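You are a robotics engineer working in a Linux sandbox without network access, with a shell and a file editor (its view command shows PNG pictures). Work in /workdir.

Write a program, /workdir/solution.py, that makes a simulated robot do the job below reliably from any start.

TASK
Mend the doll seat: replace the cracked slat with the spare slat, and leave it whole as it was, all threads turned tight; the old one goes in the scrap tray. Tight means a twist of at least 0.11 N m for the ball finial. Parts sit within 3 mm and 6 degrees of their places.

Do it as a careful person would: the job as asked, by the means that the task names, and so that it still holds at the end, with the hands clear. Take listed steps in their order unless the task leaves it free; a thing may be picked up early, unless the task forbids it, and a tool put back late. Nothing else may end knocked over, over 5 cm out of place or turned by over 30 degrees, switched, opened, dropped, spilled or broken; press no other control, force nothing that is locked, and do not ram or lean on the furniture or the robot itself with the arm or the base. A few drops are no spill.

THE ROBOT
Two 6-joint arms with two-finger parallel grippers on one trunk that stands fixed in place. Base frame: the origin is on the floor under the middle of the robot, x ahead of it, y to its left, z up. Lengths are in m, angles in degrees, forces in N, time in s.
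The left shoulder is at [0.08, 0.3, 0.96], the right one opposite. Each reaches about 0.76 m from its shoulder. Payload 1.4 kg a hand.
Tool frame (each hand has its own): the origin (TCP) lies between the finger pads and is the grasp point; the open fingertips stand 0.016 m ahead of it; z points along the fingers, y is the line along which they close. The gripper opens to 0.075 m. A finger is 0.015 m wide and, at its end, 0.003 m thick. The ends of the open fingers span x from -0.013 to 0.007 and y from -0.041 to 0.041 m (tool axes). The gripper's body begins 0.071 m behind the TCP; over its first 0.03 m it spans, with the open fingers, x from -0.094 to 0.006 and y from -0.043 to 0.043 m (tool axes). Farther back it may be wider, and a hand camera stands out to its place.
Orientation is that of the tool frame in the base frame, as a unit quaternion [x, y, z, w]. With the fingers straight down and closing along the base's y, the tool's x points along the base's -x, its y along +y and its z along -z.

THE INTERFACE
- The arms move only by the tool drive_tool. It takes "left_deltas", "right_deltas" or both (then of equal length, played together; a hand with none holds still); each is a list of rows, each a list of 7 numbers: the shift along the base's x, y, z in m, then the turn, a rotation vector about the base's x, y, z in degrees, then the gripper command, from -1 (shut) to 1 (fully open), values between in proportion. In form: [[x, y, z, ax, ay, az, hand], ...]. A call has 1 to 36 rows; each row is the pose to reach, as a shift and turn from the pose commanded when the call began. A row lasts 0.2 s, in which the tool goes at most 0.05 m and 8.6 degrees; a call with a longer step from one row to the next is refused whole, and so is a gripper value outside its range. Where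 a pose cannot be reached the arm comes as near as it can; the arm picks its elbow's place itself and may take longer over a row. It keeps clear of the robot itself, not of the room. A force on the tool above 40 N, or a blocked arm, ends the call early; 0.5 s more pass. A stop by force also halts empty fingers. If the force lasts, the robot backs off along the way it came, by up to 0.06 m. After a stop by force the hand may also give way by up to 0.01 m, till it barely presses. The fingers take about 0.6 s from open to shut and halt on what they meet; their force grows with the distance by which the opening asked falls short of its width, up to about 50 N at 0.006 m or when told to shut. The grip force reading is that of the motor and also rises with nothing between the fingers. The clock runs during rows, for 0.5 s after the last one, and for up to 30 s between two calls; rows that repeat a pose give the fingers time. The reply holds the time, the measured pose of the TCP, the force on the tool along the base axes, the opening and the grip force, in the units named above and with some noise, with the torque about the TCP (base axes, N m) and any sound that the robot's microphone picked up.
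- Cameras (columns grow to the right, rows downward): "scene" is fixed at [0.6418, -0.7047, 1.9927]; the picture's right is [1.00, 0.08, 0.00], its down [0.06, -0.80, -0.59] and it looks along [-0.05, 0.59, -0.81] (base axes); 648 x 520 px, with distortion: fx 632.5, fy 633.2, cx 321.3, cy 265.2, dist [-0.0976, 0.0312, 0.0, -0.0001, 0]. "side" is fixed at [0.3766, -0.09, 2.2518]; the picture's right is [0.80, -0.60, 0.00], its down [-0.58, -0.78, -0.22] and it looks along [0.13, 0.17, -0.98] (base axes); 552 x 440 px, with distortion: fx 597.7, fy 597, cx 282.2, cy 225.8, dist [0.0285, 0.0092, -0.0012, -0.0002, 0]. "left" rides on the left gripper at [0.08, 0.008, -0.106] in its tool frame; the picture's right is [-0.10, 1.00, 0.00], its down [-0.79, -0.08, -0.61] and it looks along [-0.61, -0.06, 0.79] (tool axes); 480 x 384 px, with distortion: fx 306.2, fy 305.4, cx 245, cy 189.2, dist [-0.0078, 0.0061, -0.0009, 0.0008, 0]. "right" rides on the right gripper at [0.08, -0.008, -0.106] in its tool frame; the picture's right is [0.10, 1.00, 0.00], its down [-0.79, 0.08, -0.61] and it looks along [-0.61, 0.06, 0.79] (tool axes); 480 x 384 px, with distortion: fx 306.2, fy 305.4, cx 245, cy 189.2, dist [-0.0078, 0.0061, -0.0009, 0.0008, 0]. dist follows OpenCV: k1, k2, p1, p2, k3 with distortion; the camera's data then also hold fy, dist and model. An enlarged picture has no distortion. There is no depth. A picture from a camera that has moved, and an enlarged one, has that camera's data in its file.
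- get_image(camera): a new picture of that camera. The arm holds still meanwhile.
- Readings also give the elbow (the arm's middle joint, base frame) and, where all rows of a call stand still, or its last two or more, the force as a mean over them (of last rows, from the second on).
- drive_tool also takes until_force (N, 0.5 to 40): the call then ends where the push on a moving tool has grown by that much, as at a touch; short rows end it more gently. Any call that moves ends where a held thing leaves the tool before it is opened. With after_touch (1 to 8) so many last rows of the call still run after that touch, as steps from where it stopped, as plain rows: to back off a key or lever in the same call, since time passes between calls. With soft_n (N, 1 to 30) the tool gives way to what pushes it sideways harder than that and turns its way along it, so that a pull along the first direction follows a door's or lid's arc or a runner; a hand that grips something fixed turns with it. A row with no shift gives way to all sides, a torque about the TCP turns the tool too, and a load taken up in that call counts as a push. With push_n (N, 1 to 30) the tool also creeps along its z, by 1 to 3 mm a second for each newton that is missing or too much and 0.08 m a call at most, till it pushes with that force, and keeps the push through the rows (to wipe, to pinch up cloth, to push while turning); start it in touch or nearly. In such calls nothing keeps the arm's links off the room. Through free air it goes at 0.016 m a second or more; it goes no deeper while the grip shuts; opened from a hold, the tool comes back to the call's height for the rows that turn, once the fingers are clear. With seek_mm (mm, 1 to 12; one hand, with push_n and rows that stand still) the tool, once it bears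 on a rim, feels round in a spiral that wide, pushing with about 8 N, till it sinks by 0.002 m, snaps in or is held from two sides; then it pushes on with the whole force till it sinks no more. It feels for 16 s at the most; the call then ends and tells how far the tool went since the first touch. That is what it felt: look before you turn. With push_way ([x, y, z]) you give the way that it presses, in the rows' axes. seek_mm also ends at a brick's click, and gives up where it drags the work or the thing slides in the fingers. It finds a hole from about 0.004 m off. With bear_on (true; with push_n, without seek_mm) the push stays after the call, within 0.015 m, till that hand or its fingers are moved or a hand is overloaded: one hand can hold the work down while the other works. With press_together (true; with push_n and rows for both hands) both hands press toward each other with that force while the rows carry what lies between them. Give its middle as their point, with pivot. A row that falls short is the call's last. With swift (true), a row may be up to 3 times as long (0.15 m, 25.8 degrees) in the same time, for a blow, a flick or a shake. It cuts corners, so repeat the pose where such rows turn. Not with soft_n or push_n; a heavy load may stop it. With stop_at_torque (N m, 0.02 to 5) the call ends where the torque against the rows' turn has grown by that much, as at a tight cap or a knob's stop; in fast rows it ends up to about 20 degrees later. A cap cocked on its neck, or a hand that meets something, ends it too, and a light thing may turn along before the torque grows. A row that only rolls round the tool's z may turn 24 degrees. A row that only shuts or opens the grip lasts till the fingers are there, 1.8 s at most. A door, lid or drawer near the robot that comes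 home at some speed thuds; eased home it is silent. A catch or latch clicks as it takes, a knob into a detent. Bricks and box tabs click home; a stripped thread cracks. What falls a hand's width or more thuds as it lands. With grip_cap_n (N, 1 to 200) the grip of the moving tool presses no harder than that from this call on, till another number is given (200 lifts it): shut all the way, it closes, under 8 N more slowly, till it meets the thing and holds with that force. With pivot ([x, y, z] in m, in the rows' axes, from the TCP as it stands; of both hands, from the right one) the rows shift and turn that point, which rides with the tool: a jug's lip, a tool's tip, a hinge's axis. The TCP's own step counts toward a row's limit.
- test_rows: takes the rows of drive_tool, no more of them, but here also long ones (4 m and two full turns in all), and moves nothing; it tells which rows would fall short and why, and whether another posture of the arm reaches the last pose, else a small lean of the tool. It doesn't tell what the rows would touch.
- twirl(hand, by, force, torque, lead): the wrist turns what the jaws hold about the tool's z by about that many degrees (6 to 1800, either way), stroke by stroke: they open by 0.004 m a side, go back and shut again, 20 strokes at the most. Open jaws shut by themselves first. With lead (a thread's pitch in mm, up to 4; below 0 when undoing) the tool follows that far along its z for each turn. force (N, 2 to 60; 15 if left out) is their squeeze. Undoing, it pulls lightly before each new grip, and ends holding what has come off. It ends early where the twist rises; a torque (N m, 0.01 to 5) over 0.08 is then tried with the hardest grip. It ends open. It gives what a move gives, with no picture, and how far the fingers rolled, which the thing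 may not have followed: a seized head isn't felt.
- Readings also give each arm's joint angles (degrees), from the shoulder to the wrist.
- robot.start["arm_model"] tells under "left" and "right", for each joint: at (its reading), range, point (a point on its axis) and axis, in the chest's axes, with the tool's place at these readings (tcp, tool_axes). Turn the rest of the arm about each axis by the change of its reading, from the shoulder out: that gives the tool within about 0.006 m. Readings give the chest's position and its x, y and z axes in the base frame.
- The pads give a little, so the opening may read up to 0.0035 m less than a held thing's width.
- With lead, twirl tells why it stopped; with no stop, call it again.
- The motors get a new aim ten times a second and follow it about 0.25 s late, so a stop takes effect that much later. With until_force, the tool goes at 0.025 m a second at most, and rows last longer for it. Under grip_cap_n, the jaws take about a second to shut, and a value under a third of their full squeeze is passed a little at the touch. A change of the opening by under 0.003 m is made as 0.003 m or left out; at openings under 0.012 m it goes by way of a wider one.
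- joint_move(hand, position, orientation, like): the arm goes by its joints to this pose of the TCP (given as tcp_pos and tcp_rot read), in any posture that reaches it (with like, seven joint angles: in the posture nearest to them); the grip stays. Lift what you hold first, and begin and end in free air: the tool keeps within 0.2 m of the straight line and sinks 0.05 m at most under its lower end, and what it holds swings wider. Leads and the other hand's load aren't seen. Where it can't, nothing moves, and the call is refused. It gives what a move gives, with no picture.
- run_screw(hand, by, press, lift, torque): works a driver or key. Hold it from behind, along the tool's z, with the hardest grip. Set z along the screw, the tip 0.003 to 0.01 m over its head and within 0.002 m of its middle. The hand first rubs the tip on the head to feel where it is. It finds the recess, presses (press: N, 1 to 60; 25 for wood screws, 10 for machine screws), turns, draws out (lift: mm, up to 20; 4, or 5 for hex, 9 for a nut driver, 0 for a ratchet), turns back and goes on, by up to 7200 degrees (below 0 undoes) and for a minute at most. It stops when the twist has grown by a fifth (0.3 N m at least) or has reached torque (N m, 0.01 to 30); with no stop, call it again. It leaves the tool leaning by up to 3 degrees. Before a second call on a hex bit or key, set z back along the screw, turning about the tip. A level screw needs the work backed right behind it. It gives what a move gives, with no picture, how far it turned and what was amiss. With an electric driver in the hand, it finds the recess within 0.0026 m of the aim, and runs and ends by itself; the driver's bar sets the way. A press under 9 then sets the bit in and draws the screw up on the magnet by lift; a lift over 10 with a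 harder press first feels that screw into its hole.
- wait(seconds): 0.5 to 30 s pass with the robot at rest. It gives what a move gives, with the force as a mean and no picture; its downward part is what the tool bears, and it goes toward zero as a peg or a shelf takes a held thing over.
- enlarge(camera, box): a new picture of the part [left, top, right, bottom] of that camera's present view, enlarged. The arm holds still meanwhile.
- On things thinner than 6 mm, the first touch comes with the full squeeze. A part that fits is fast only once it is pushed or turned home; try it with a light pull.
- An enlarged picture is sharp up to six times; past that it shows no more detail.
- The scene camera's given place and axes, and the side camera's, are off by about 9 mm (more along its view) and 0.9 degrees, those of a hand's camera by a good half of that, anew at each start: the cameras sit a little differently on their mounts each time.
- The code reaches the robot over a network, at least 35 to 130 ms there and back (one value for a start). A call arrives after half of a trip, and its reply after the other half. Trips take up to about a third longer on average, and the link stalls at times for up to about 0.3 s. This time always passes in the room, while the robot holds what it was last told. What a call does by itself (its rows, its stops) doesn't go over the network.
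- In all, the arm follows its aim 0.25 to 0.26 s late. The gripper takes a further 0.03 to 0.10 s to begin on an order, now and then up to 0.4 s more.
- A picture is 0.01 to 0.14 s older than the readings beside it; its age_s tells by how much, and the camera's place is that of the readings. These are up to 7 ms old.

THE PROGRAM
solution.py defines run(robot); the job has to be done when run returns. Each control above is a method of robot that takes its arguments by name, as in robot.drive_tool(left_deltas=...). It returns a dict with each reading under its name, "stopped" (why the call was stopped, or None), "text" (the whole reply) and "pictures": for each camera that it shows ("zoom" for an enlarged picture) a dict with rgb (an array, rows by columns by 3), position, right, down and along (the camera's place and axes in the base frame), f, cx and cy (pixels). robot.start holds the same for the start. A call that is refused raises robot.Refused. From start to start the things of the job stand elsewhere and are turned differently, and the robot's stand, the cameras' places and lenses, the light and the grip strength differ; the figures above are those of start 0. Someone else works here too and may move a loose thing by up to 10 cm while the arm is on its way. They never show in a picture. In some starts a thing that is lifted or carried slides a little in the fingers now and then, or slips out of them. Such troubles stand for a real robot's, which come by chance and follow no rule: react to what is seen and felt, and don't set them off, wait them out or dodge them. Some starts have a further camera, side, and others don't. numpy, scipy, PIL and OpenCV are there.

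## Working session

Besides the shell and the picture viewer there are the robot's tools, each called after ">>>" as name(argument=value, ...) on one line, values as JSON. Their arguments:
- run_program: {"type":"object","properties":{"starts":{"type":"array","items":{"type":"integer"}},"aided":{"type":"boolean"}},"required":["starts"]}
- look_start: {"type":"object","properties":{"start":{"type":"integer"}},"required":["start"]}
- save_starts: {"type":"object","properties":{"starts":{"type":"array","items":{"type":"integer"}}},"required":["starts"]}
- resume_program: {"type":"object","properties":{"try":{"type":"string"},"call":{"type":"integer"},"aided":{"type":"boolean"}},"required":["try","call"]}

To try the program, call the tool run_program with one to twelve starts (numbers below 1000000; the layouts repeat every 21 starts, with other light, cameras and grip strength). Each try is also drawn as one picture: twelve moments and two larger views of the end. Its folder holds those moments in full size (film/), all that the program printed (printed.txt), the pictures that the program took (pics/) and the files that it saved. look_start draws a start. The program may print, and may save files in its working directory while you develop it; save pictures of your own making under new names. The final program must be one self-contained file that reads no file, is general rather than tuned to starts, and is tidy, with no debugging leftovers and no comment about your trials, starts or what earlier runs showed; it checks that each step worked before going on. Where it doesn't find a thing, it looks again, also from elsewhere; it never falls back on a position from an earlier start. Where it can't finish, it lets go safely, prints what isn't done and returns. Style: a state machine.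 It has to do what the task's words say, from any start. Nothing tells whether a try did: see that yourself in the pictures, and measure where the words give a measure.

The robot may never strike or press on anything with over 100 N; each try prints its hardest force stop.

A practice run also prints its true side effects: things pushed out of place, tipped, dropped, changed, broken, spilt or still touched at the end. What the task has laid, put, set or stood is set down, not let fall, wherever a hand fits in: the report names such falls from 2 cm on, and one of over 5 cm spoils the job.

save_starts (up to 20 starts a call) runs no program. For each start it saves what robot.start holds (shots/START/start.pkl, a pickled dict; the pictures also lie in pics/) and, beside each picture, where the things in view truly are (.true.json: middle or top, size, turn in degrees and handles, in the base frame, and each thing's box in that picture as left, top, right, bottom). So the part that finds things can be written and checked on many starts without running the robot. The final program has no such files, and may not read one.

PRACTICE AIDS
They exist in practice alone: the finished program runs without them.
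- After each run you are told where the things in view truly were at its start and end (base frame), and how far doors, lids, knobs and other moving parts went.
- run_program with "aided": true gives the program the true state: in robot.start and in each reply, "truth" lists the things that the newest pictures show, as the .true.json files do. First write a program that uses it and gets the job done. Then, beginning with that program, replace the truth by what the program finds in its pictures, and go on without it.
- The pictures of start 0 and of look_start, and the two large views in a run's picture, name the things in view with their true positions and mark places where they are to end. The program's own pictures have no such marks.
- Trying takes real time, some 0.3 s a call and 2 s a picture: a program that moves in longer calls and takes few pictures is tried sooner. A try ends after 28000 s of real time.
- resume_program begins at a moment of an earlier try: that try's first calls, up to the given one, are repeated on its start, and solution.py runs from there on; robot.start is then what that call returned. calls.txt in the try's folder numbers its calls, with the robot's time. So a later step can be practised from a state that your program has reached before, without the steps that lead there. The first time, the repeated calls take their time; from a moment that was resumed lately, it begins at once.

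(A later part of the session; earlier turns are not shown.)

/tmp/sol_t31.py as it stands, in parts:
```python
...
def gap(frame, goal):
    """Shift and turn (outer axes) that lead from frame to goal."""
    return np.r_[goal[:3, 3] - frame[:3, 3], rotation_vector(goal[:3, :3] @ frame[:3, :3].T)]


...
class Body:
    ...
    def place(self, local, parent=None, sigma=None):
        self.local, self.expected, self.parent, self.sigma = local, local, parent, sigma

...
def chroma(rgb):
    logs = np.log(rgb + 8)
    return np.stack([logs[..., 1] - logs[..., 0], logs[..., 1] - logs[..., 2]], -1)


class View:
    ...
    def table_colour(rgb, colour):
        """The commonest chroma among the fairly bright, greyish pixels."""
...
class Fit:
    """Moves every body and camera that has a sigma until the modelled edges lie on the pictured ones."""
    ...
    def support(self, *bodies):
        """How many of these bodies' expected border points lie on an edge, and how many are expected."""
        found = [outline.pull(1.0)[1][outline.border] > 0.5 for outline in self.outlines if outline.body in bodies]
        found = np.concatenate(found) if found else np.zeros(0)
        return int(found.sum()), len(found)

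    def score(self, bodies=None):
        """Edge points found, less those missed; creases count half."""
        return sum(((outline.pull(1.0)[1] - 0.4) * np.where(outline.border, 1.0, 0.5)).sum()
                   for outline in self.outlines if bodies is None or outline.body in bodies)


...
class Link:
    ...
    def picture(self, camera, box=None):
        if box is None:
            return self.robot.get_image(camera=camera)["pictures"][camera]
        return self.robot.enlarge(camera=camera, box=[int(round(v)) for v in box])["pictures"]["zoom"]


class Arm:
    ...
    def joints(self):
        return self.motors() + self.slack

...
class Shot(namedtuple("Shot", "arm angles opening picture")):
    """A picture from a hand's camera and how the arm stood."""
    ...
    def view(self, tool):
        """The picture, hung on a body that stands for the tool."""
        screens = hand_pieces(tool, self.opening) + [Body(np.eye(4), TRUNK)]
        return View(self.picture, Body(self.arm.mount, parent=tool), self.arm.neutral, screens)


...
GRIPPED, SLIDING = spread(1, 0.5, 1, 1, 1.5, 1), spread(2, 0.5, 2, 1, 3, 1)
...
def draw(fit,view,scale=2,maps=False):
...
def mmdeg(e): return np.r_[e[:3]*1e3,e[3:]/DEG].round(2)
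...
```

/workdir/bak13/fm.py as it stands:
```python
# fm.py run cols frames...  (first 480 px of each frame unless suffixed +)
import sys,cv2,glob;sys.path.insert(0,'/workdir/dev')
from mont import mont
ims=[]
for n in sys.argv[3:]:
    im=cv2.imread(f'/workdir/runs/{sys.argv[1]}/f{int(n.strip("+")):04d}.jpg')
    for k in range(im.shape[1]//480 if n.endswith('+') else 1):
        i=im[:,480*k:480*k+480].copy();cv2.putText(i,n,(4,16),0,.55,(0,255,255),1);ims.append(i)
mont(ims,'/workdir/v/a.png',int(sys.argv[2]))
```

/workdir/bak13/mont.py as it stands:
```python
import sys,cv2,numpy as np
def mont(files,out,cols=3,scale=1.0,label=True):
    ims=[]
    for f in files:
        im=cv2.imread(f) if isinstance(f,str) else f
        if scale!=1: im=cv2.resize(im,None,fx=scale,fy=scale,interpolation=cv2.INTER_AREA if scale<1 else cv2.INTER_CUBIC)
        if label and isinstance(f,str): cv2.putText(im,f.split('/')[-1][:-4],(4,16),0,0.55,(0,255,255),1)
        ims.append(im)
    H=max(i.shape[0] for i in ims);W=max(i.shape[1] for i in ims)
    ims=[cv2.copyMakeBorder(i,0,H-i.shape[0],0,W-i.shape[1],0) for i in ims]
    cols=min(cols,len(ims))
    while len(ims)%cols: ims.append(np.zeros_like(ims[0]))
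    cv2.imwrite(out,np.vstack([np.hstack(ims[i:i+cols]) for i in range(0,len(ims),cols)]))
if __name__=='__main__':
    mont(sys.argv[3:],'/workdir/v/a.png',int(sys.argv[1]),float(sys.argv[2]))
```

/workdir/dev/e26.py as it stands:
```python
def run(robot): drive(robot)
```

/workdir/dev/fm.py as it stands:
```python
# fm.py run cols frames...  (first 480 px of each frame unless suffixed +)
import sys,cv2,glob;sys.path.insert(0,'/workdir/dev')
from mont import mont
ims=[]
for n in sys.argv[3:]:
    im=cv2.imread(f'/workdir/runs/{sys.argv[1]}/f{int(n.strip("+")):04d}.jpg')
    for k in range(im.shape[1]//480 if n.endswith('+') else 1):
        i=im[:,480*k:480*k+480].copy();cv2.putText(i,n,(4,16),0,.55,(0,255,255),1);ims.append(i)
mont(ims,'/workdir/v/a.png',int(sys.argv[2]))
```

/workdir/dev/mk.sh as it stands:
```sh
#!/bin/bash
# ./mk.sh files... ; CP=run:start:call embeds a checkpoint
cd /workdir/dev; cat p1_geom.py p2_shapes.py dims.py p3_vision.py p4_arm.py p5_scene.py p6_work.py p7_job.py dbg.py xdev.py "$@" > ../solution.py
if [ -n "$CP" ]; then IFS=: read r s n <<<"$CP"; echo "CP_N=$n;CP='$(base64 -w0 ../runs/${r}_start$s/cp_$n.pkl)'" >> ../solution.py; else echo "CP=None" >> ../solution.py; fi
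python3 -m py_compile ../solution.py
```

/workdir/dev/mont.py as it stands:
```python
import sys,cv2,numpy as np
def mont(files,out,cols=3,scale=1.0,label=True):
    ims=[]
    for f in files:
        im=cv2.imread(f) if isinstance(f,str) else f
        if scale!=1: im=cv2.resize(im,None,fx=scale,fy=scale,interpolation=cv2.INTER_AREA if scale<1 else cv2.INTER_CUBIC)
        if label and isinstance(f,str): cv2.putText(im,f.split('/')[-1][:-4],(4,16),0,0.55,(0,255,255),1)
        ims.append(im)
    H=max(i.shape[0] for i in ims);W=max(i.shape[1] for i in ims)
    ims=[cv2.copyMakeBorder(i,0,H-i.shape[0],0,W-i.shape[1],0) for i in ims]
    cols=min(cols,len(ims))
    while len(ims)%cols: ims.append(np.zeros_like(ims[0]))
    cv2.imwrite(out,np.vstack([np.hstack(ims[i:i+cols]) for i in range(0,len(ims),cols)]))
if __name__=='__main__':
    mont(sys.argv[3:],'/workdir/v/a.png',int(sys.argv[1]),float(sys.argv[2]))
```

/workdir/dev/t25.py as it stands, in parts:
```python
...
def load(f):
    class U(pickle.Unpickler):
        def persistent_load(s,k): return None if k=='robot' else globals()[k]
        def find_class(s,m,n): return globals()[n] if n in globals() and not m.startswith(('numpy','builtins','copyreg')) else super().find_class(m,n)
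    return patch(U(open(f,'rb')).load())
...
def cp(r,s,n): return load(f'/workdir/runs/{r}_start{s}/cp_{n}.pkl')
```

```bash
cd /workdir/dev; cat t25.py; sed -n 38,230p p3_vision.py; ls ../runs/072_start79/pics | grep png | sort -n | awk -F_ '$1>850 && $1<1000' | tr '\n' ' '; python3 -c "
import json;print(json.load(open('/workdir/runs/072_start79/pics/993_left.json')))"
```

```text
import pickle,io,sys
exec(open('/workdir/solution.py').read())
def load(f):
    class U(pickle.Unpickler):
        def persistent_load(s,k): return None if k=='robot' else globals()[k]
        def find_class(s,m,n): return globals()[n] if n in globals() and not m.startswith(('numpy','builtins','copyreg')) else super().find_class(m,n)
    return patch(U(open(f,'rb')).load())
if __name__=='__main__':
  import glob
  for r in sys.argv[1:]:
    for f in sorted(glob.glob(f'../runs/{r}/cp_*.pkl'),key=lambda f:int(f.split('_')[-1][:-4])):
        a=load(f).left.arm;print(f[-14:],a.kick.ravel(),(a.lag/DEG).ravel())
def cp(r,s,n): return load(f'/workdir/runs/{r}_start{s}/cp_{n}.pkl')
def ramp(values, low, high):
    return np.clip((values - low) / (high - low), 0, 1)


def chroma(rgb):
    logs = np.log(rgb + 8)
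    return np.stack([logs[..., 1] - logs[..., 0], logs[..., 1] - logs[..., 2]], -1)


class View:
    """One picture without its distortion, its material maps and the camera that took it."""

    def __init__(self, picture, camera, neutral=None, screens=()):
        self.camera, self.screens = camera, list(screens)
        self.focal = np.array([picture["f"], picture.get("fy", picture["f"])])
        self.middle = np.array([picture["cx"], picture["cy"]]) - 0.5
        self.rgb = np.asarray(picture["rgb"], np.float32)
        self.size = np.array(self.rgb.shape[1::-1])
        if "dist" in picture:
            matrix = np.diag([*self.focal, 1.0])
            matrix[:2, 2] = self.middle
            maps = cv2.initUndistortRectifyMap(matrix, np.array(picture["dist"], float), None, matrix,
                                               tuple(self.size), cv2.CV_32FC1)
            self.rgb = cv2.remap(self.rgb, *maps, cv2.INTER_CUBIC, borderMode=cv2.BORDER_REPLICATE).clip(0, 255)
        smooth = cv2.GaussianBlur(self.rgb, (0, 0), 0.9)
        colour = chroma(smooth)
        self.neutral = self.table_colour(smooth, colour) if neutral is None else neutral
        cool, yellow = np.moveaxis(colour - self.neutral, -1, 0)
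        green, lit = cool + 0.55 * yellow, ramp(smooth[..., 1], 10, 20)
        self.maps = {GREEN: ramp(green, 0.10, 0.15) * ramp(yellow, 0.04, 0.11) * ramp(smooth[..., 0], 245, 230) * lit,
                     RED: ramp(green, -0.2, -0.32) * lit}
        plain = 1 - np.maximum(self.maps[GREEN], self.maps[RED])
        self.maps[WOOD] = plain * ramp(yellow, 0.07, 0.13) * ramp(green, -0.13, -0.07) * lit
        self.maps[IVORY] = plain * np.maximum(ramp(yellow, 0.33, 0.26), ramp(green, 0.05, 0.02)) * lit
        self.maps[STEEL], self.maps[HOLE] = plain, np.ones_like(plain)
        self.glare = ramp(smooth[..., 1], 246, 252) * ramp(smooth[..., 2], 250, 242)    # may be wood, washed out

    @staticmethod
    def table_colour(rgb, colour):
        """The commonest chroma among the fairly bright, greyish pixels."""
        grey = (rgb.max(2) < 245) & (rgb[..., 1] > 0.6 * np.percentile(rgb[..., 1], 70))
        grey &= (np.abs(colour[..., 0] + 0.07) < 0.13) & (np.abs(colour[..., 1] - 0.08) < 0.16)
        if grey.sum() < 100:
            return np.array([-0.07, 0.08])
        samples = colour[grey][::5]
        mode = np.median(samples, 0)
        for _ in range(5):
            weights = np.exp(-((samples - mode) ** 2).sum(1) / (2 * 0.025 ** 2)) + 1e-9
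            mode = weights @ samples / weights.sum()
        return mode

    def project(self, points):
        local = carry(inverse(self.camera.world), points)
        return local[..., :2] / np.maximum(local[..., 2:], 1e-3) * self.focal + self.middle

    def rays(self, pixels):
        local = np.c_[(np.atleast_2d(pixels) - self.middle) / self.focal, np.ones(len(np.atleast_2d(pixels)))]
        return local / np.linalg.norm(local, axis=1, keepdims=True) @ self.camera.world[:3, :3].T

    def contains(self, pixels, border=0):
        return ((pixels >= border) & (pixels <= self.size - 1 - border)).all(-1)

    def shows(self, point):
        return bool(self.contains(self.project(point)))

    def box(self, point, zoom):
        """The part of the picture round this point that is to be enlarged."""
        half = self.size / 2 / zoom
        middle = np.clip(self.project(point), half, self.size - half)
        return [*(middle - half), *(middle + half)]

    def cast(self, bodies, pixels):
        """Distance, material and normal of what these pixels should show."""
        rays = self.rays(pixels)
        reach, material, normal = np.full(len(rays), np.inf), np.zeros(len(rays), int), np.zeros((len(rays), 3))
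        for body in list(bodies) + self.screens:
            frame = body.world
            origin, local = carry(inverse(frame), self.camera.world[:3, 3]), rays @ frame[:3, :3]
            for solid in body.shape:
                distance, face = solid.hit(origin, local)
                nearer = distance < reach
                reach[nearer], material[nearer] = distance[nearer], solid.material
                normal[nearer] = face[nearer] @ frame[:3, :3].T
        return reach, material, normal


def read_image(image, pixels):
    return cv2.remap(image, pixels.astype(np.float32), None, cv2.INTER_LINEAR, borderMode=cv2.BORDER_REPLICATE)


class Outline:
    """Points on those edges of one body that a view should show, and where it does show them."""

    SPACING = 5.0
    STEP = 0.5

    def __init__(self, view, body, bodies, creases):
        self.view, self.body = view, body
        frame, eye = body.world, view.camera.world[:3, 3]
        edges = np.concatenate([solid.edges for solid in body.shape])
        sight = carry(inverse(frame), eye) - edges[:, 0]
        facing = np.einsum("ij,ikj->ik", sight, edges[:, 2:]) > 0
        sharp = np.einsum("ij,ij->i", edges[:, 2], edges[:, 3]) < 0.6
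        depth = carry(inverse(view.camera.world) @ frame, edges[:, :2])[..., 2]
        edges = edges[((facing.sum(1) == 1) | (facing.all(1) & sharp)) & (depth.min(1) > 0.02)]
        ends = view.project(carry(frame, edges[:, :2]))
        lengths = np.linalg.norm(ends[:, 1] - ends[:, 0], axis=1) + 1e-9
        walked = np.cumsum(lengths)
        marks = np.arange(self.SPACING / 2, lengths.sum(), self.SPACING)
        index = np.searchsorted(walked, marks)
        part = 1 - (walked[index] - marks) / lengths[index]
        points = edges[index, 0] + part[:, None] * (edges[index, 1] - edges[index, 0])
        pixels = view.project(carry(frame, points))
        keep = view.contains(pixels, 4)
        index, points, pixels = index[keep], points[keep], pixels[keep]
        self.count = 0
        if not len(points):
            return
        along = (ends[index, 1] - ends[index, 0]) / lengths[index, None]
        across = along[:, ::-1] * [-1, 1]
        sides = np.concatenate([pixels + k * across for k in (-0.2, 0.2, -2.0, 2.0, -4.0, 4.0)])
        reach, material, normal = view.cast(bodies, sides)
        reach, material, normal = reach.reshape(6, -1), material.reshape(6, -1), normal.reshape(6, -1, 3)
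        distance = np.linalg.norm(carry(frame, points) - eye, axis=1)
        keep = (np.abs(reach[:2].min(0) - distance) < 1.5 * MM + 2 * distance / view.focal[0])
        keep &= (material != HAND).all(0) & (material[2] == material[0]) & (material[3] == material[1])
        border = material[0] != material[1]
        bend = np.einsum("ij,ij->i", normal[2], normal[3]) < 0.8
        even = np.einsum("kij,kij->ki", normal[:2], normal[2:4]).min(0) > 0.9
        keep &= border | (creases & bend & even)
        self.points, self.pixels, self.across = points[keep], pixels[keep], across[keep]
        self.materials, self.border, self.count = material[:2, keep], border[keep], int(keep.sum())

    def search(self, reach):
        """Score every place within reach pixels across each edge point."""
        view, pad = self.view, int(2 / self.STEP)
        places = np.arange(-np.ceil(reach) - 2, np.ceil(reach) + 2 + self.STEP / 2, self.STEP)
        line = self.pixels[:, None] + places[:, None] * self.across[:, None]
        along = (self.across[:, ::-1] * [-1, 1])[:, None]

        def profile(image):
            return sum(read_image(image, line + k * along) for k in (-1.6, 0, 1.6)) / 3

        rgb = profile(view.rgb)
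        change = (rgb[:, pad + 1:1 - pad] - rgb[:, pad - 1:-1 - pad]) + 0.5 * (
            rgb[:, pad + 2:2 - pad] - rgb[:, pad - 2:-2 - pad])
        level = (rgb[:, :-2 * pad] + rgb[:, 2 * pad:]).mean(2) / 2 + 15
        grey = change.mean(2, keepdims=True)
        contrast = np.sqrt(grey[..., 0] ** 2 + 2 * ((change - grey) ** 2).mean(2))
        left, right = contrast[:, :-2], contrast[:, 2:]
        centre = contrast[:, 1:-1]
        peak = (centre >= left) & (centre > right)
        nudge = np.where(peak, (left - right) / (2 * np.minimum(left + right - 2 * centre, -1e-6)), 0)
        self.places = places[pad + 1:-pad - 1] + nudge * self.STEP
        strength = centre / level[:, 1:-1]
        fit = np.ones_like(strength)
        maps = {material: profile(view.maps[material]) for material in set(self.materials.ravel()) - {UNKNOWN}}
        glare = profile(view.glare)
        for side, part in enumerate((slice(1, -2 * pad - 1), slice(2 * pad + 1, -1))):
            mine, other = self.materials[side], self.materials[1 - side]
            for material, shown in maps.items():
                possible = np.maximum(shown, glare) if material == WOOD else shown
                fit[mine == material] *= 0.04 + 0.96 * possible[mine == material][:, part]
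                if material in (GREEN, WOOD, RED):
                    rows = (mine == UNKNOWN) & (other == material)
                    fit[rows] *= 1 - 0.96 * shown[rows][:, part]
        inside = view.contains(line[:, pad + 1:-pad - 1], 1)
        self.scores = peak * fit * strength ** 2 / (strength ** 2 + 0.1 ** 2) * inside

    def pull(self, blur):
        """How far each point is from the edge it most likely belongs to, and how sure that is."""
        now = ((self.view.project(carry(self.body.world, self.points)) - self.pixels) * self.across).sum(1)
        misses = self.places - now[:, None]
        weights = self.scores * np.exp(-0.5 * (misses / blur) ** 2)
        total = weights.sum(1)
        return (weights * misses).sum(1) / (total + 1e-9), total / (total + 0.15)

    def slopes(self, free):
        """Change of each point's place across its edge with each free pose."""
        camera = self.view.camera.world
        world = carry(self.body.world, self.points)
        local = carry(inverse(camera), world)
        scaled = self.across * self.view.focal / local[:, 2:]
        push = np.c_[scaled, -(scaled * local[:, :2]).sum(1) / local[:, 2]] @ camera[:3, :3].T
        result = np.zeros((self.count, 6 * len(free)))
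        for sign, chain in ((1, self.body.lineage()), (-1, self.view.camera.lineage())):
            for body in chain:
                if body in free:
                    frame, at = body.world, 6 * free.index(body)
                    result[:, at:at + 3] += sign * push @ frame[:3, :3]
                    result[:, at + 3:at + 6] += sign * np.cross(world - frame[:3, 3], push) @ frame[:3, :3]
        return result

851_zoom.png 858_left.png 859_zoom.png 861_zoom.png 868_left.png 869_zoom.png 870_zoom.png 877_left.png 878_zoom.png 879_zoom.png 881_left.png 882_zoom.png 883_zoom.png 885_left.png 886_zoom.png 887_zoom.png 889_left.png 891_left.png 892_zoom.png 893_zoom.png 895_left.png 899_left.png 902_left.png 905_left.png 906_left.png 907_zoom.png 912_left.png 914_left.png 916_left.png 919_left.png 921_left.png 922_zoom.png 923_zoom.png 937_left.png 940_left.png 943_left.png 946_left.png 949_left.png 952_left.png 955_left.png 958_left.png 961_left.png 965_left.png 968_left.png 971_left.png 977_right.png 980_right.png 983_right.png 986_right.png 993_left.png 996_left.png {'position': [0.3833, 0.5595, 1.0553], 'right': [0.4322, 0.8981, 0.0812], 'down': [0.5011, -0.3141, 0.8063], 'along': [0.7497, -0.3078, -0.5858], 'f': 306.2, 'cx': 245.0, 'cy': 189.2, 'fy': 305.4, 'dist': [-0.0078, 0.0061, -0.0009, 0.0008, 0], 'model': 'radial', 'age_s': 0.038}
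```

```bash
cd /workdir/dev; ./mk.sh e26.py; cp ../solution.py /tmp/sol_t31.py; cp final.py ../solution.py; sed -i "s#/workdir/solution.py#/tmp/sol_t31.py#" t25.py; cat > rp.py <<'E'
import sys;A=sys.argv[1:];sys.argv=sys.argv[:1]
exec(open('/workdir/dev/t25.py').read())
import glob,os,json
from mont import mont
os.chdir('/tmp')
def picture(run,call):
    L=[l.split() for l in open(f'/workdir/runs/{run}/calls.txt')];C=[int(l[0]) for l in L if l[-1] in('get_image','enlarge')]
    P=sorted((f for f in glob.glob(f'/workdir/runs/{run}/pics/*.png') if not f.split('/')[-1].startswith('000')),key=lambda f:int(f.split('/')[-1].split('_')[0]))
    assert len(P)==len(C),(len(P),len(C))
    f=P[C.index(call)];d=json.load(open(f[:-3]+'json'));d['rgb']=cv2.imread(f)[...,::-1].copy();return d
def show(*a): pass
def log(*a): print(*a)
E
cat > t77.py <<'E'
exec(open('/workdir/dev/rp.py').read())
j=cp('072',79,988);arm=j.right.arm;p=j.scene.rail
pic=picture('072_start79',991)
sh=Shot(arm,arm.joints(),arm.opening,pic);arm.body.place(arm.tool);v=sh.view(arm.body)
print(arm.neutral,v.table_colour(v.rgb,chroma(v.rgb)),v.rgb[60,330],v.rgb[60,400],chroma(v.rgb[60,330])-arm.neutral)
g=p.local
for b in (8,5,2):
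    p.place(g,arm.body,GRIPPED);f=Fit([v],[p],b);print(b,f.support(p),f.score(),mmdeg(gap(g,p.local)))
mont([draw(f,v,1),draw(f,v,1,True)],'/workdir/v/a.png',2)
E
python3 t77.py
```

```text
[-0.1  0.1] [-0.07  0.06] [161.93 169.   131.97] [147.   133.98 125.  ] [0.14 0.13]
8 (44, 46) 15.165568381355952 [-0.03  0.11 -0.02 -0.12  0.02 -0.16]
5 (44, 46) 15.018763967266189 [-0.04  0.11 -0.02 -0.12  0.02 -0.15]
2 (45, 46) 15.491891420216561 [-0.06  0.1  -0.01 -0.13  0.04 -0.08]
```

View /workdir/v/a.png

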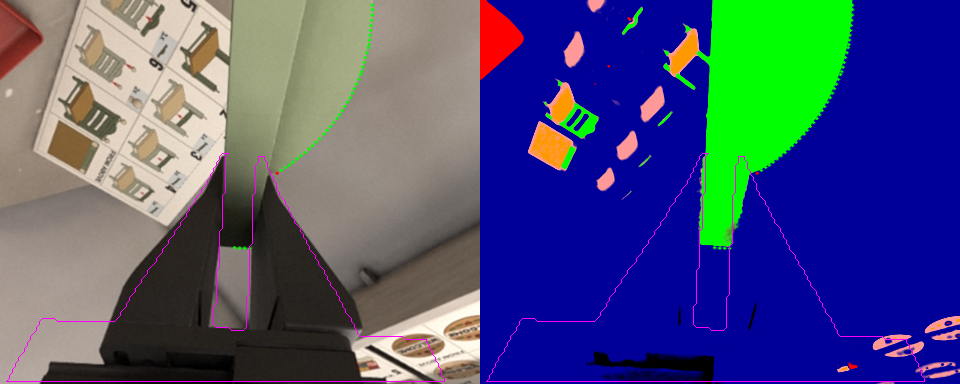

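```bash
cd /workdir/dev; grep -A175 "^DROP" ../runs/072_start80/log.txt | sed 's/\[[-0-9. ]*\] seat \[[0-9. ]*\] -*[0-9]*//' | cut -c1-190 | grep -v "align\|sink\|recover\|shots t" | head -50; echo; grep -A75 "^BAD" ../runs/072_start85/log.txt | cut -c1-200 | grep -v "align\|look#\|recover" | head -26
```

```text
DROP ('fit spare slat', 1, 0.7657966528573739) spare slat [196. 484. 793.] [226. -61. 204.]
   REPLY 550 stopped the held thing left the tool (injected)
   REPLY 550 heard thud
TROUBLE 966.4 fit Trouble('the left arm was stopped: the held thing left the tool (injected)') ['fit', 'enter', 'enter', 'travel', 'fly', 'go']
## cp 560 search spare slat t=981.8
      truth ('spare s', 434, 436, 759, -74.0, 90) ('cracked', 668, 9, 728, 113.0, 90)
1063 find spare slat 5 147 9 [505. 335. 792.] 1 -76
1063 find spare slat 240 275 9 [417. 443. 760.] 89 106
## cp 613 fetch spare slat t=1062.7
1063 fetch by left [  36.27  -16.44   18.3   -15.7   119.27 -119.27]
      look#618  seat:80/87 stand:62/65 middle:23/26 topsla:45/46 toprai:49/49 rightf:3/3 leftfi:12/12 spares:54/57
      look#620  seat:143/147 stand:41/41 middle:33/34 topsla:31/32 toprai:5/5 rightf:12/14 leftfi:20/23 spares:67/69
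      look#622  seat:117/119 stand:41/42 middle:30/31 topsla:13/13 rightf:13/14 leftfi:27/27 spares:83/84
      look#629  seat:122/123 stand:39/40 middle:31/32 topsla:10/11 rightf:11/12 leftfi:25/29 spares:85/85
TROUBLE 1124.3 fetch Trouble('the left hand finds nothing to rest on') ['fetch', 'take', 'close_on', 'touch_down']
## cp 646 fetch spare slat t=1139.6
1140 fetch by left [-32.  -17.   18.3  90.    0.    0. ]
      look#652  seat:113/127 tray:49/59 spares:0/23
TROUBLE 1146.8 fetch Missing('the spare slat is not to be seen') ['fetch', 'take', 'close_on', 'travel', 'look', 'look']
## cp 660 search spare slat t=1162.5
      truth ('spare s', 417, 430, 760, -91.0, 90) ('back sl', 392, 568, 724, -48.0, 90) ('back sl', 417, 595, 730, -46.0, 63) ('cracked', 668, 9, 728, 113.0, 90)
1244 find spare slat 6 121 9 [506. 335. 793.] 0 -75
1244 find spare slat 237 261 7 [398. 440. 760.] 88 90
## cp 713 fetch spare slat t=1244.5
1244 fetch by left [  40.25  -14.79   18.3   -29.58  110.4  -110.4 ]
      look#720  seat:85/86 stand:83/88 middle:12/27 topsla:18/23 toprai:34/35 rightf:10/10 leftfi:15/15 spares:61/61
      look#722  seat:156/160 stand:80/83 middle:21/31 topsla:20/23 toprai:19/21 leftfi:18/18 spares:65/67
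      look#724  seat:149/155 stand:81/83 middle:20/29 topsla:17/21 toprai:22/23 leftfi:23/24 spares:69/71
      look#726  seat:100/107 stand:72/73 middle:24/35 topsla:20/25 toprai:4/5 leftfi:27/28 spares:71/78
      look#733  seat:115/119 stand:73/74 middle:23/32 topsla:20/23 toprai:5/6 leftfi:31/31 spares:70/77
      look#740  seat:113/119 stand:71/71 middle:21/31 topsla:19/23 toprai:6/7 leftfi:29/31 spares:68/76
      look#747  seat:107/116 stand:73/73 middle:21/32 topsla:19/24 toprai:6/7 leftfi:29/30 spares:72/78
TROUBLE 1316.7 fetch Trouble('the left hand finds nothing to rest on') ['fetch', 'take', 'close_on', 'touch_down']
## cp 762 fetch spare slat t=1331.8
1332 fetch by left [  43.04  -12.76   18.3   -39.46  102.8  -102.8 ]
      look#770  seat:68/69 stand:89/90 middle:19/34 topsla:16/19 toprai:35/37 rightf:12/12 leftfi:14/14 spares:2/27
TROUBLE 1338.0 fetch Missing('the spare slat is not to be seen') ['fetch', 'take', 'close_on', 'travel', 'look', 'look']
## cp 778 search spare slat t=1353.0
      truth ('spare s', 401, 429, 757, -110.0, 90) ('back sl', 392, 568, 724, -48.0, 90) ('back sl', 417, 595, 730, -46.0, 63) ('cracked', 668, 9, 728, 113.0, 90)
1435 find spare slat 8 129 9 [506. 336. 792.] 1 -75
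1435 find spare slat 249 277 8 [382. 445. 757.] 88 71
## cp 831 fetch spare slat t=1434.8
1435 fetch by left [ -33.73  -16.44   18.3   -15.7   119.27 -119.27]
      look#840  seat:73/82 stand:72/72 middle:21/51 topsla:15/35 toprai:27/37 rightf:12/13 leftfi:17/17 spares:46/49
      look#842  seat:59/64 stand:88/88 middle:15/51 topsla:15/18 toprai:19/20 leftfi:30/30 spares:52/52
      look#844  seat:28/37 stand:96/96 middle:20/50 topsla:18/23 toprai:4/5 leftfi:45/48 spares:98/101
      look#851  seat:28/38 stand:100/100 middle:20/47 topsla:18/23 toprai:5/6 leftfi:50/50 spares:101/102
      look#856  seat:20/22 stand:112/113 middle:16/31 topsla:4/6 rightf:1/3 leftfi:52/52 spares:67/69
      look#860  seat:49/56 stand:290/294 middle:32/71 topsla:14/15 rightf:7/10 leftfi:48/51 spares:177/177
## cp 860 park spare slat t=1489.9

BAD ENTRY letgo
1209 half [-2.66 -1.22  1.17  2.25  2.07  2.44] [ 4.48 -2.11]
      truth ('doll se', 425, 74, 815, -55.0, 0) ('spare s', 469, 107, 906, -53.0, 4)
1212 sunk (0, 0) [ 2.31 -2.99 -4.46 -1.04  2.89  2.81] [-1.31 -7.61]
      truth ('doll se', 425, 73, 815, -55.0, 0) ('spare s', 472, 104, 900, -53.0, 4)
1212 rigid [-1.83 -7.49]
1222 gauge spare slat 1 168 [ 0.36 -0.05  9.91  0.09 -0.06  0.  ]
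TROUBLE 1222.5 fit Missing('the spare slat is not in its place') ['fit', 'gauge']
## cp 760 search spare slat t=1262.5
## cp 813 shots t=1343.9
      truth ('spare s', 399, 137, 788, -67.0, 90) ('cracked', 651, -154, 728, -78.0, 90)
1344 find spare slat 2 112 8 [478. 110. 791.] 0 -55
1344 find spare slat 188 198 7 [418. 144. 789.] 90 -66
## cp 813 fetch spare slat t=1343.9
1344 fetch by left [ 38.   17.   18.3 -90.   -0.   -0. ]
1407 sink 3.9 of 9.5
1408 sink 0.7 of 9.5
## cp 852 park spare slat t=1413.1
TROUBLE 1413.1 park Trouble('there is no room for the spare slat') ['park']
## cp 857 park spare slat t=1422.4
TROUBLE 1422.4 park Trouble('there is no room for the spare slat') ['park']
## cp 862 park spare slat t=1429.7
TROUBLE 1429.7 park Trouble('there is no room for the spare slat') ['park']
## cp 867 park spare slat t=1436.8
TROUBLE 1436.8 park Trouble('there is no room for the spare slat') ['park']
## cp 872 park spare slat t=1444.2
```

```bash
cd /workdir/dev; python3 fm.py 072_start80 3 618 629 652 747 770 856
```

```text
(no output)
```

View /workdir/v/a.png

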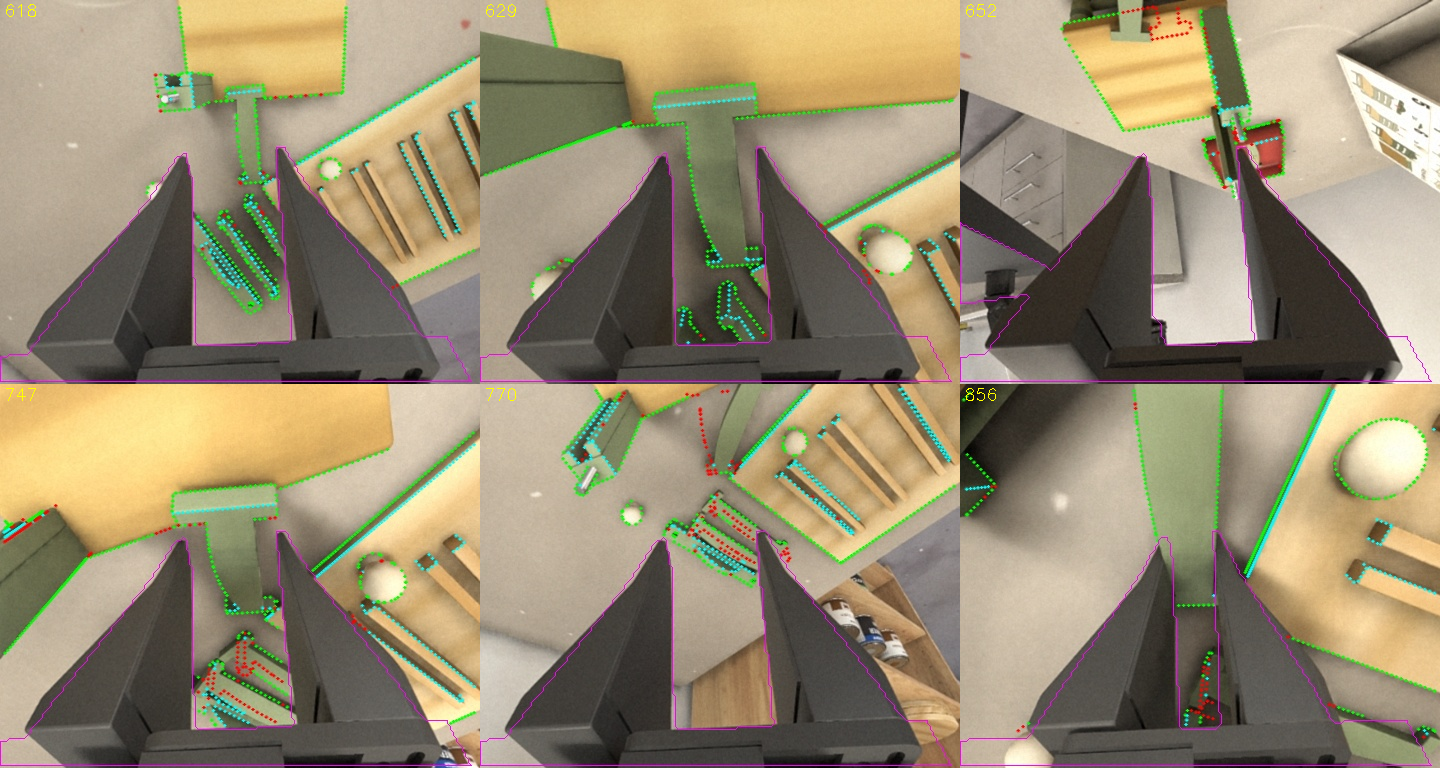

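```bash
cd /workdir/dev; grep -B12 -A14 "TROUBLE.*top slat is not to be seen" ../runs/072_start83/log.txt | sed 's/\[[-0-9. ]*\] seat \[[0-9. ]*\] -*[0-9]*//' | cut -c1-170 | grep -v "sink\|recover\|shots t"; echo; grep -h -A1 " gauge " ../runs/072_start*/log.txt | grep gauge | cut -c1-120; for s in 78 79; do grep -A50 "^BAD" ../runs/072_start$s/log.txt | cut -c1-150 | grep "sunk\|stall\|home\|TROU\|## cp\|out"; done; sed -n 5,36p p3_vision.py
```

```text
      look#567  seat:19/19 stand:33/33 tray:68/72 topsla:43/43 toprai:64/66 rightf:10/11 leftfi:16/16
      look#569  seat:11/11 stand:84/90 topsla:38/38 toprai:43/46 rightf:11/12
      look#572  seat:12/12 stand:80/89 topsla:179/183 toprai:44/47 rightf:8/10
      look#574  seat:7/7 stand:74/76 topsla:44/45 toprai:46/54
967 align [-1.58  1.01 -1.43 -0.28  0.79  0.19]
      look#579  seat:7/7 stand:77/79 topsla:46/48 toprai:44/47
973 down [ 4.23  0.99  2.31 -0.82 -0.03  0.04]
      truth ('back sl', 552, 517, 742, -49.0, 2)
      look#582  seat:15/17 stand:87/91 topsla:6/52 toprai:31/32 rightf:11/11
TROUBLE 976.2 park Missing('the top slat is not to be seen') ['park', 'set_down', 'let_go', 'look', 'look']
## cp 590 search top slat t=992.4
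      truth ('back sl', 539, 506, 724, -50.0, 90)
1074 find top slat 329 359 11 [555. 518. 723.] 91 -51
## cp 643 remove middle slat t=1073.6
      look#647  seat:118/121 tray:123/127 middle:19/19
      look#649  seat:185/187 tray:86/105
1113 align [ 2.79 -0.63 -2.79  0.03 -0.44  0.08]
      look#651  seat:160/161 tray:74/93
1116 align [ 1.1   0.15 -0.33  0.08 -0.25 -0.12]
      look#658  seat:156/160 tray:84/96
1122 align [-0.48 -0.33 -0.41 -0.12  0.17 -0.  ]
      look#660  seat:133/134 tray:96/115

1386 gauge spare slat 147 147 [ 1.3  -1.18 -0.97 -0.49 -0.22  0.02]
1532 gauge middle slat 95 96 [ 0.87  0.3  -0.46  0.32 -0.31 -0.12]
1607 gauge top slat 154 155 [ 0.3   0.29 -0.3   0.15 -0.37 -0.43]
1070 gauge spare slat 177 177 [-0.15  0.6  -0.85  0.74  0.37  0.02]
1174 gauge middle slat 175 176 [-0.05  0.33 -0.56  0.58 -0.11 -0.32]
1276 gauge top slat 186 186 [-0.16  0.23 -0.55  0.42  0.02 -0.18]
1429 gauge spare slat 169 171 [-0.61  0.46 -1.03  0.66  0.06  0.03]
1572 gauge middle slat 175 175 [-0.16  0.39 -0.65  0.29  0.15 -0.16]
1745 gauge top slat 199 219 [-7.84 -1.42 12.27 -0.83 17.61 -2.33]
TROUBLE 1745.0 fit Trouble('the top slat has stuck short of its place') ['fit', 'gauge']
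1837 gauge top slat 191 192 [ 0.52  0.04 -0.57  0.25 -0.19 -0.19]
1945 gauge top rail 75 89 [ 0.19  0.71  0.71  0.59  0.02 -0.09]
1222 gauge spare slat 1 168 [ 0.36 -0.05  9.91  0.09 -0.06  0.  ]
TROUBLE 1222.5 fit Missing('the spare slat is not in its place') ['fit', 'gauge']
1162 sunk (0, 0) [ 1.84 -2.71 -4.99  0.1   3.18  2.39] [-1.55 -8.42]
1167 home [  3.    -4.75 102.5   -1.33  -1.7    0.69]
1168 stall [  3.15  -4.08 101.52  -1.1   -0.42  -0.32]
1177 home [ 2.9  -0.49 83.88 -0.44 -2.98 -0.92]
1184 home [ 4.59 -0.01 65.63  0.45 -3.76  0.26]
1191 home [ 8.17 -0.77 62.01  0.43 -6.07  0.17]
1195 stall [ 2.37  0.13 66.47 -0.54  3.5  -0.02]
1203 home [-3.2   0.21 32.68  0.09  0.41 -0.09]
1210 home [ 0.24  0.29 18.2   0.33 -0.2   0.26]
1215 home [-0.74  0.95 18.13  0.07 -0.93  0.23]
1217 stall [ 0.72  0.07 19.27 -0.26 -0.48  0.29]
TROUBLE 1216.7 fit Trouble('the spare slat sticks on its way down') ['fit', 'slide', 'slide_home']
## cp 720 recover  t=1216.7
1246 sunk (0, 0) [ 2.24 -2.78 -4.84 -1.    3.04  2.55] [-1.54 -8.15]
1251 home [ 2.27 -4.27 33.76  0.97 -0.67  0.62]
1252 stall [ 1.01 -1.61 35.92  1.03 -0.76  0.03]
1261 home [ 1.1   0.12  5.03  0.18  0.36 -0.01]
1266 home [ 1.61 -0.03 -0.   -0.3   0.45  0.03]
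## cp 853 fetch top rail t=1275.6
## cp 868 fit top rail t=1294.3
class Body:
    """A frame, with or without a shape, whose pose in its parent is known up to sigma."""

    def __init__(self, local, shape=(), parent=None, sigma=None):
        self.shape = shape
        self.place(local, parent, sigma)

    def place(self, local, parent=None, sigma=None):
        self.local, self.expected, self.parent, self.sigma = local, local, parent, sigma

    @property
    def world(self):
        return self.local if self.parent is None else self.parent.world @ self.local

    def lineage(self):
        return [self] + (self.parent.lineage() if self.parent else [])


def clearance(movers, obstacles, least=0.04):
    """The narrowest gap between two sets of bodies, if it is under least."""
    for mover in movers:
        for obstacle in obstacles:
            there = inverse(obstacle.world) @ mover.world
            back = inverse(there)
            for one in mover.shape:
                centre = carry(there, one.centre)
                for other in obstacle.shape:
                    if other.distance(centre) < one.radius + least:
                        least = min(least, other.distance(carry(there, one.rim)).min(),
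                                    one.distance(carry(back, other.rim)).min())
    return least
```

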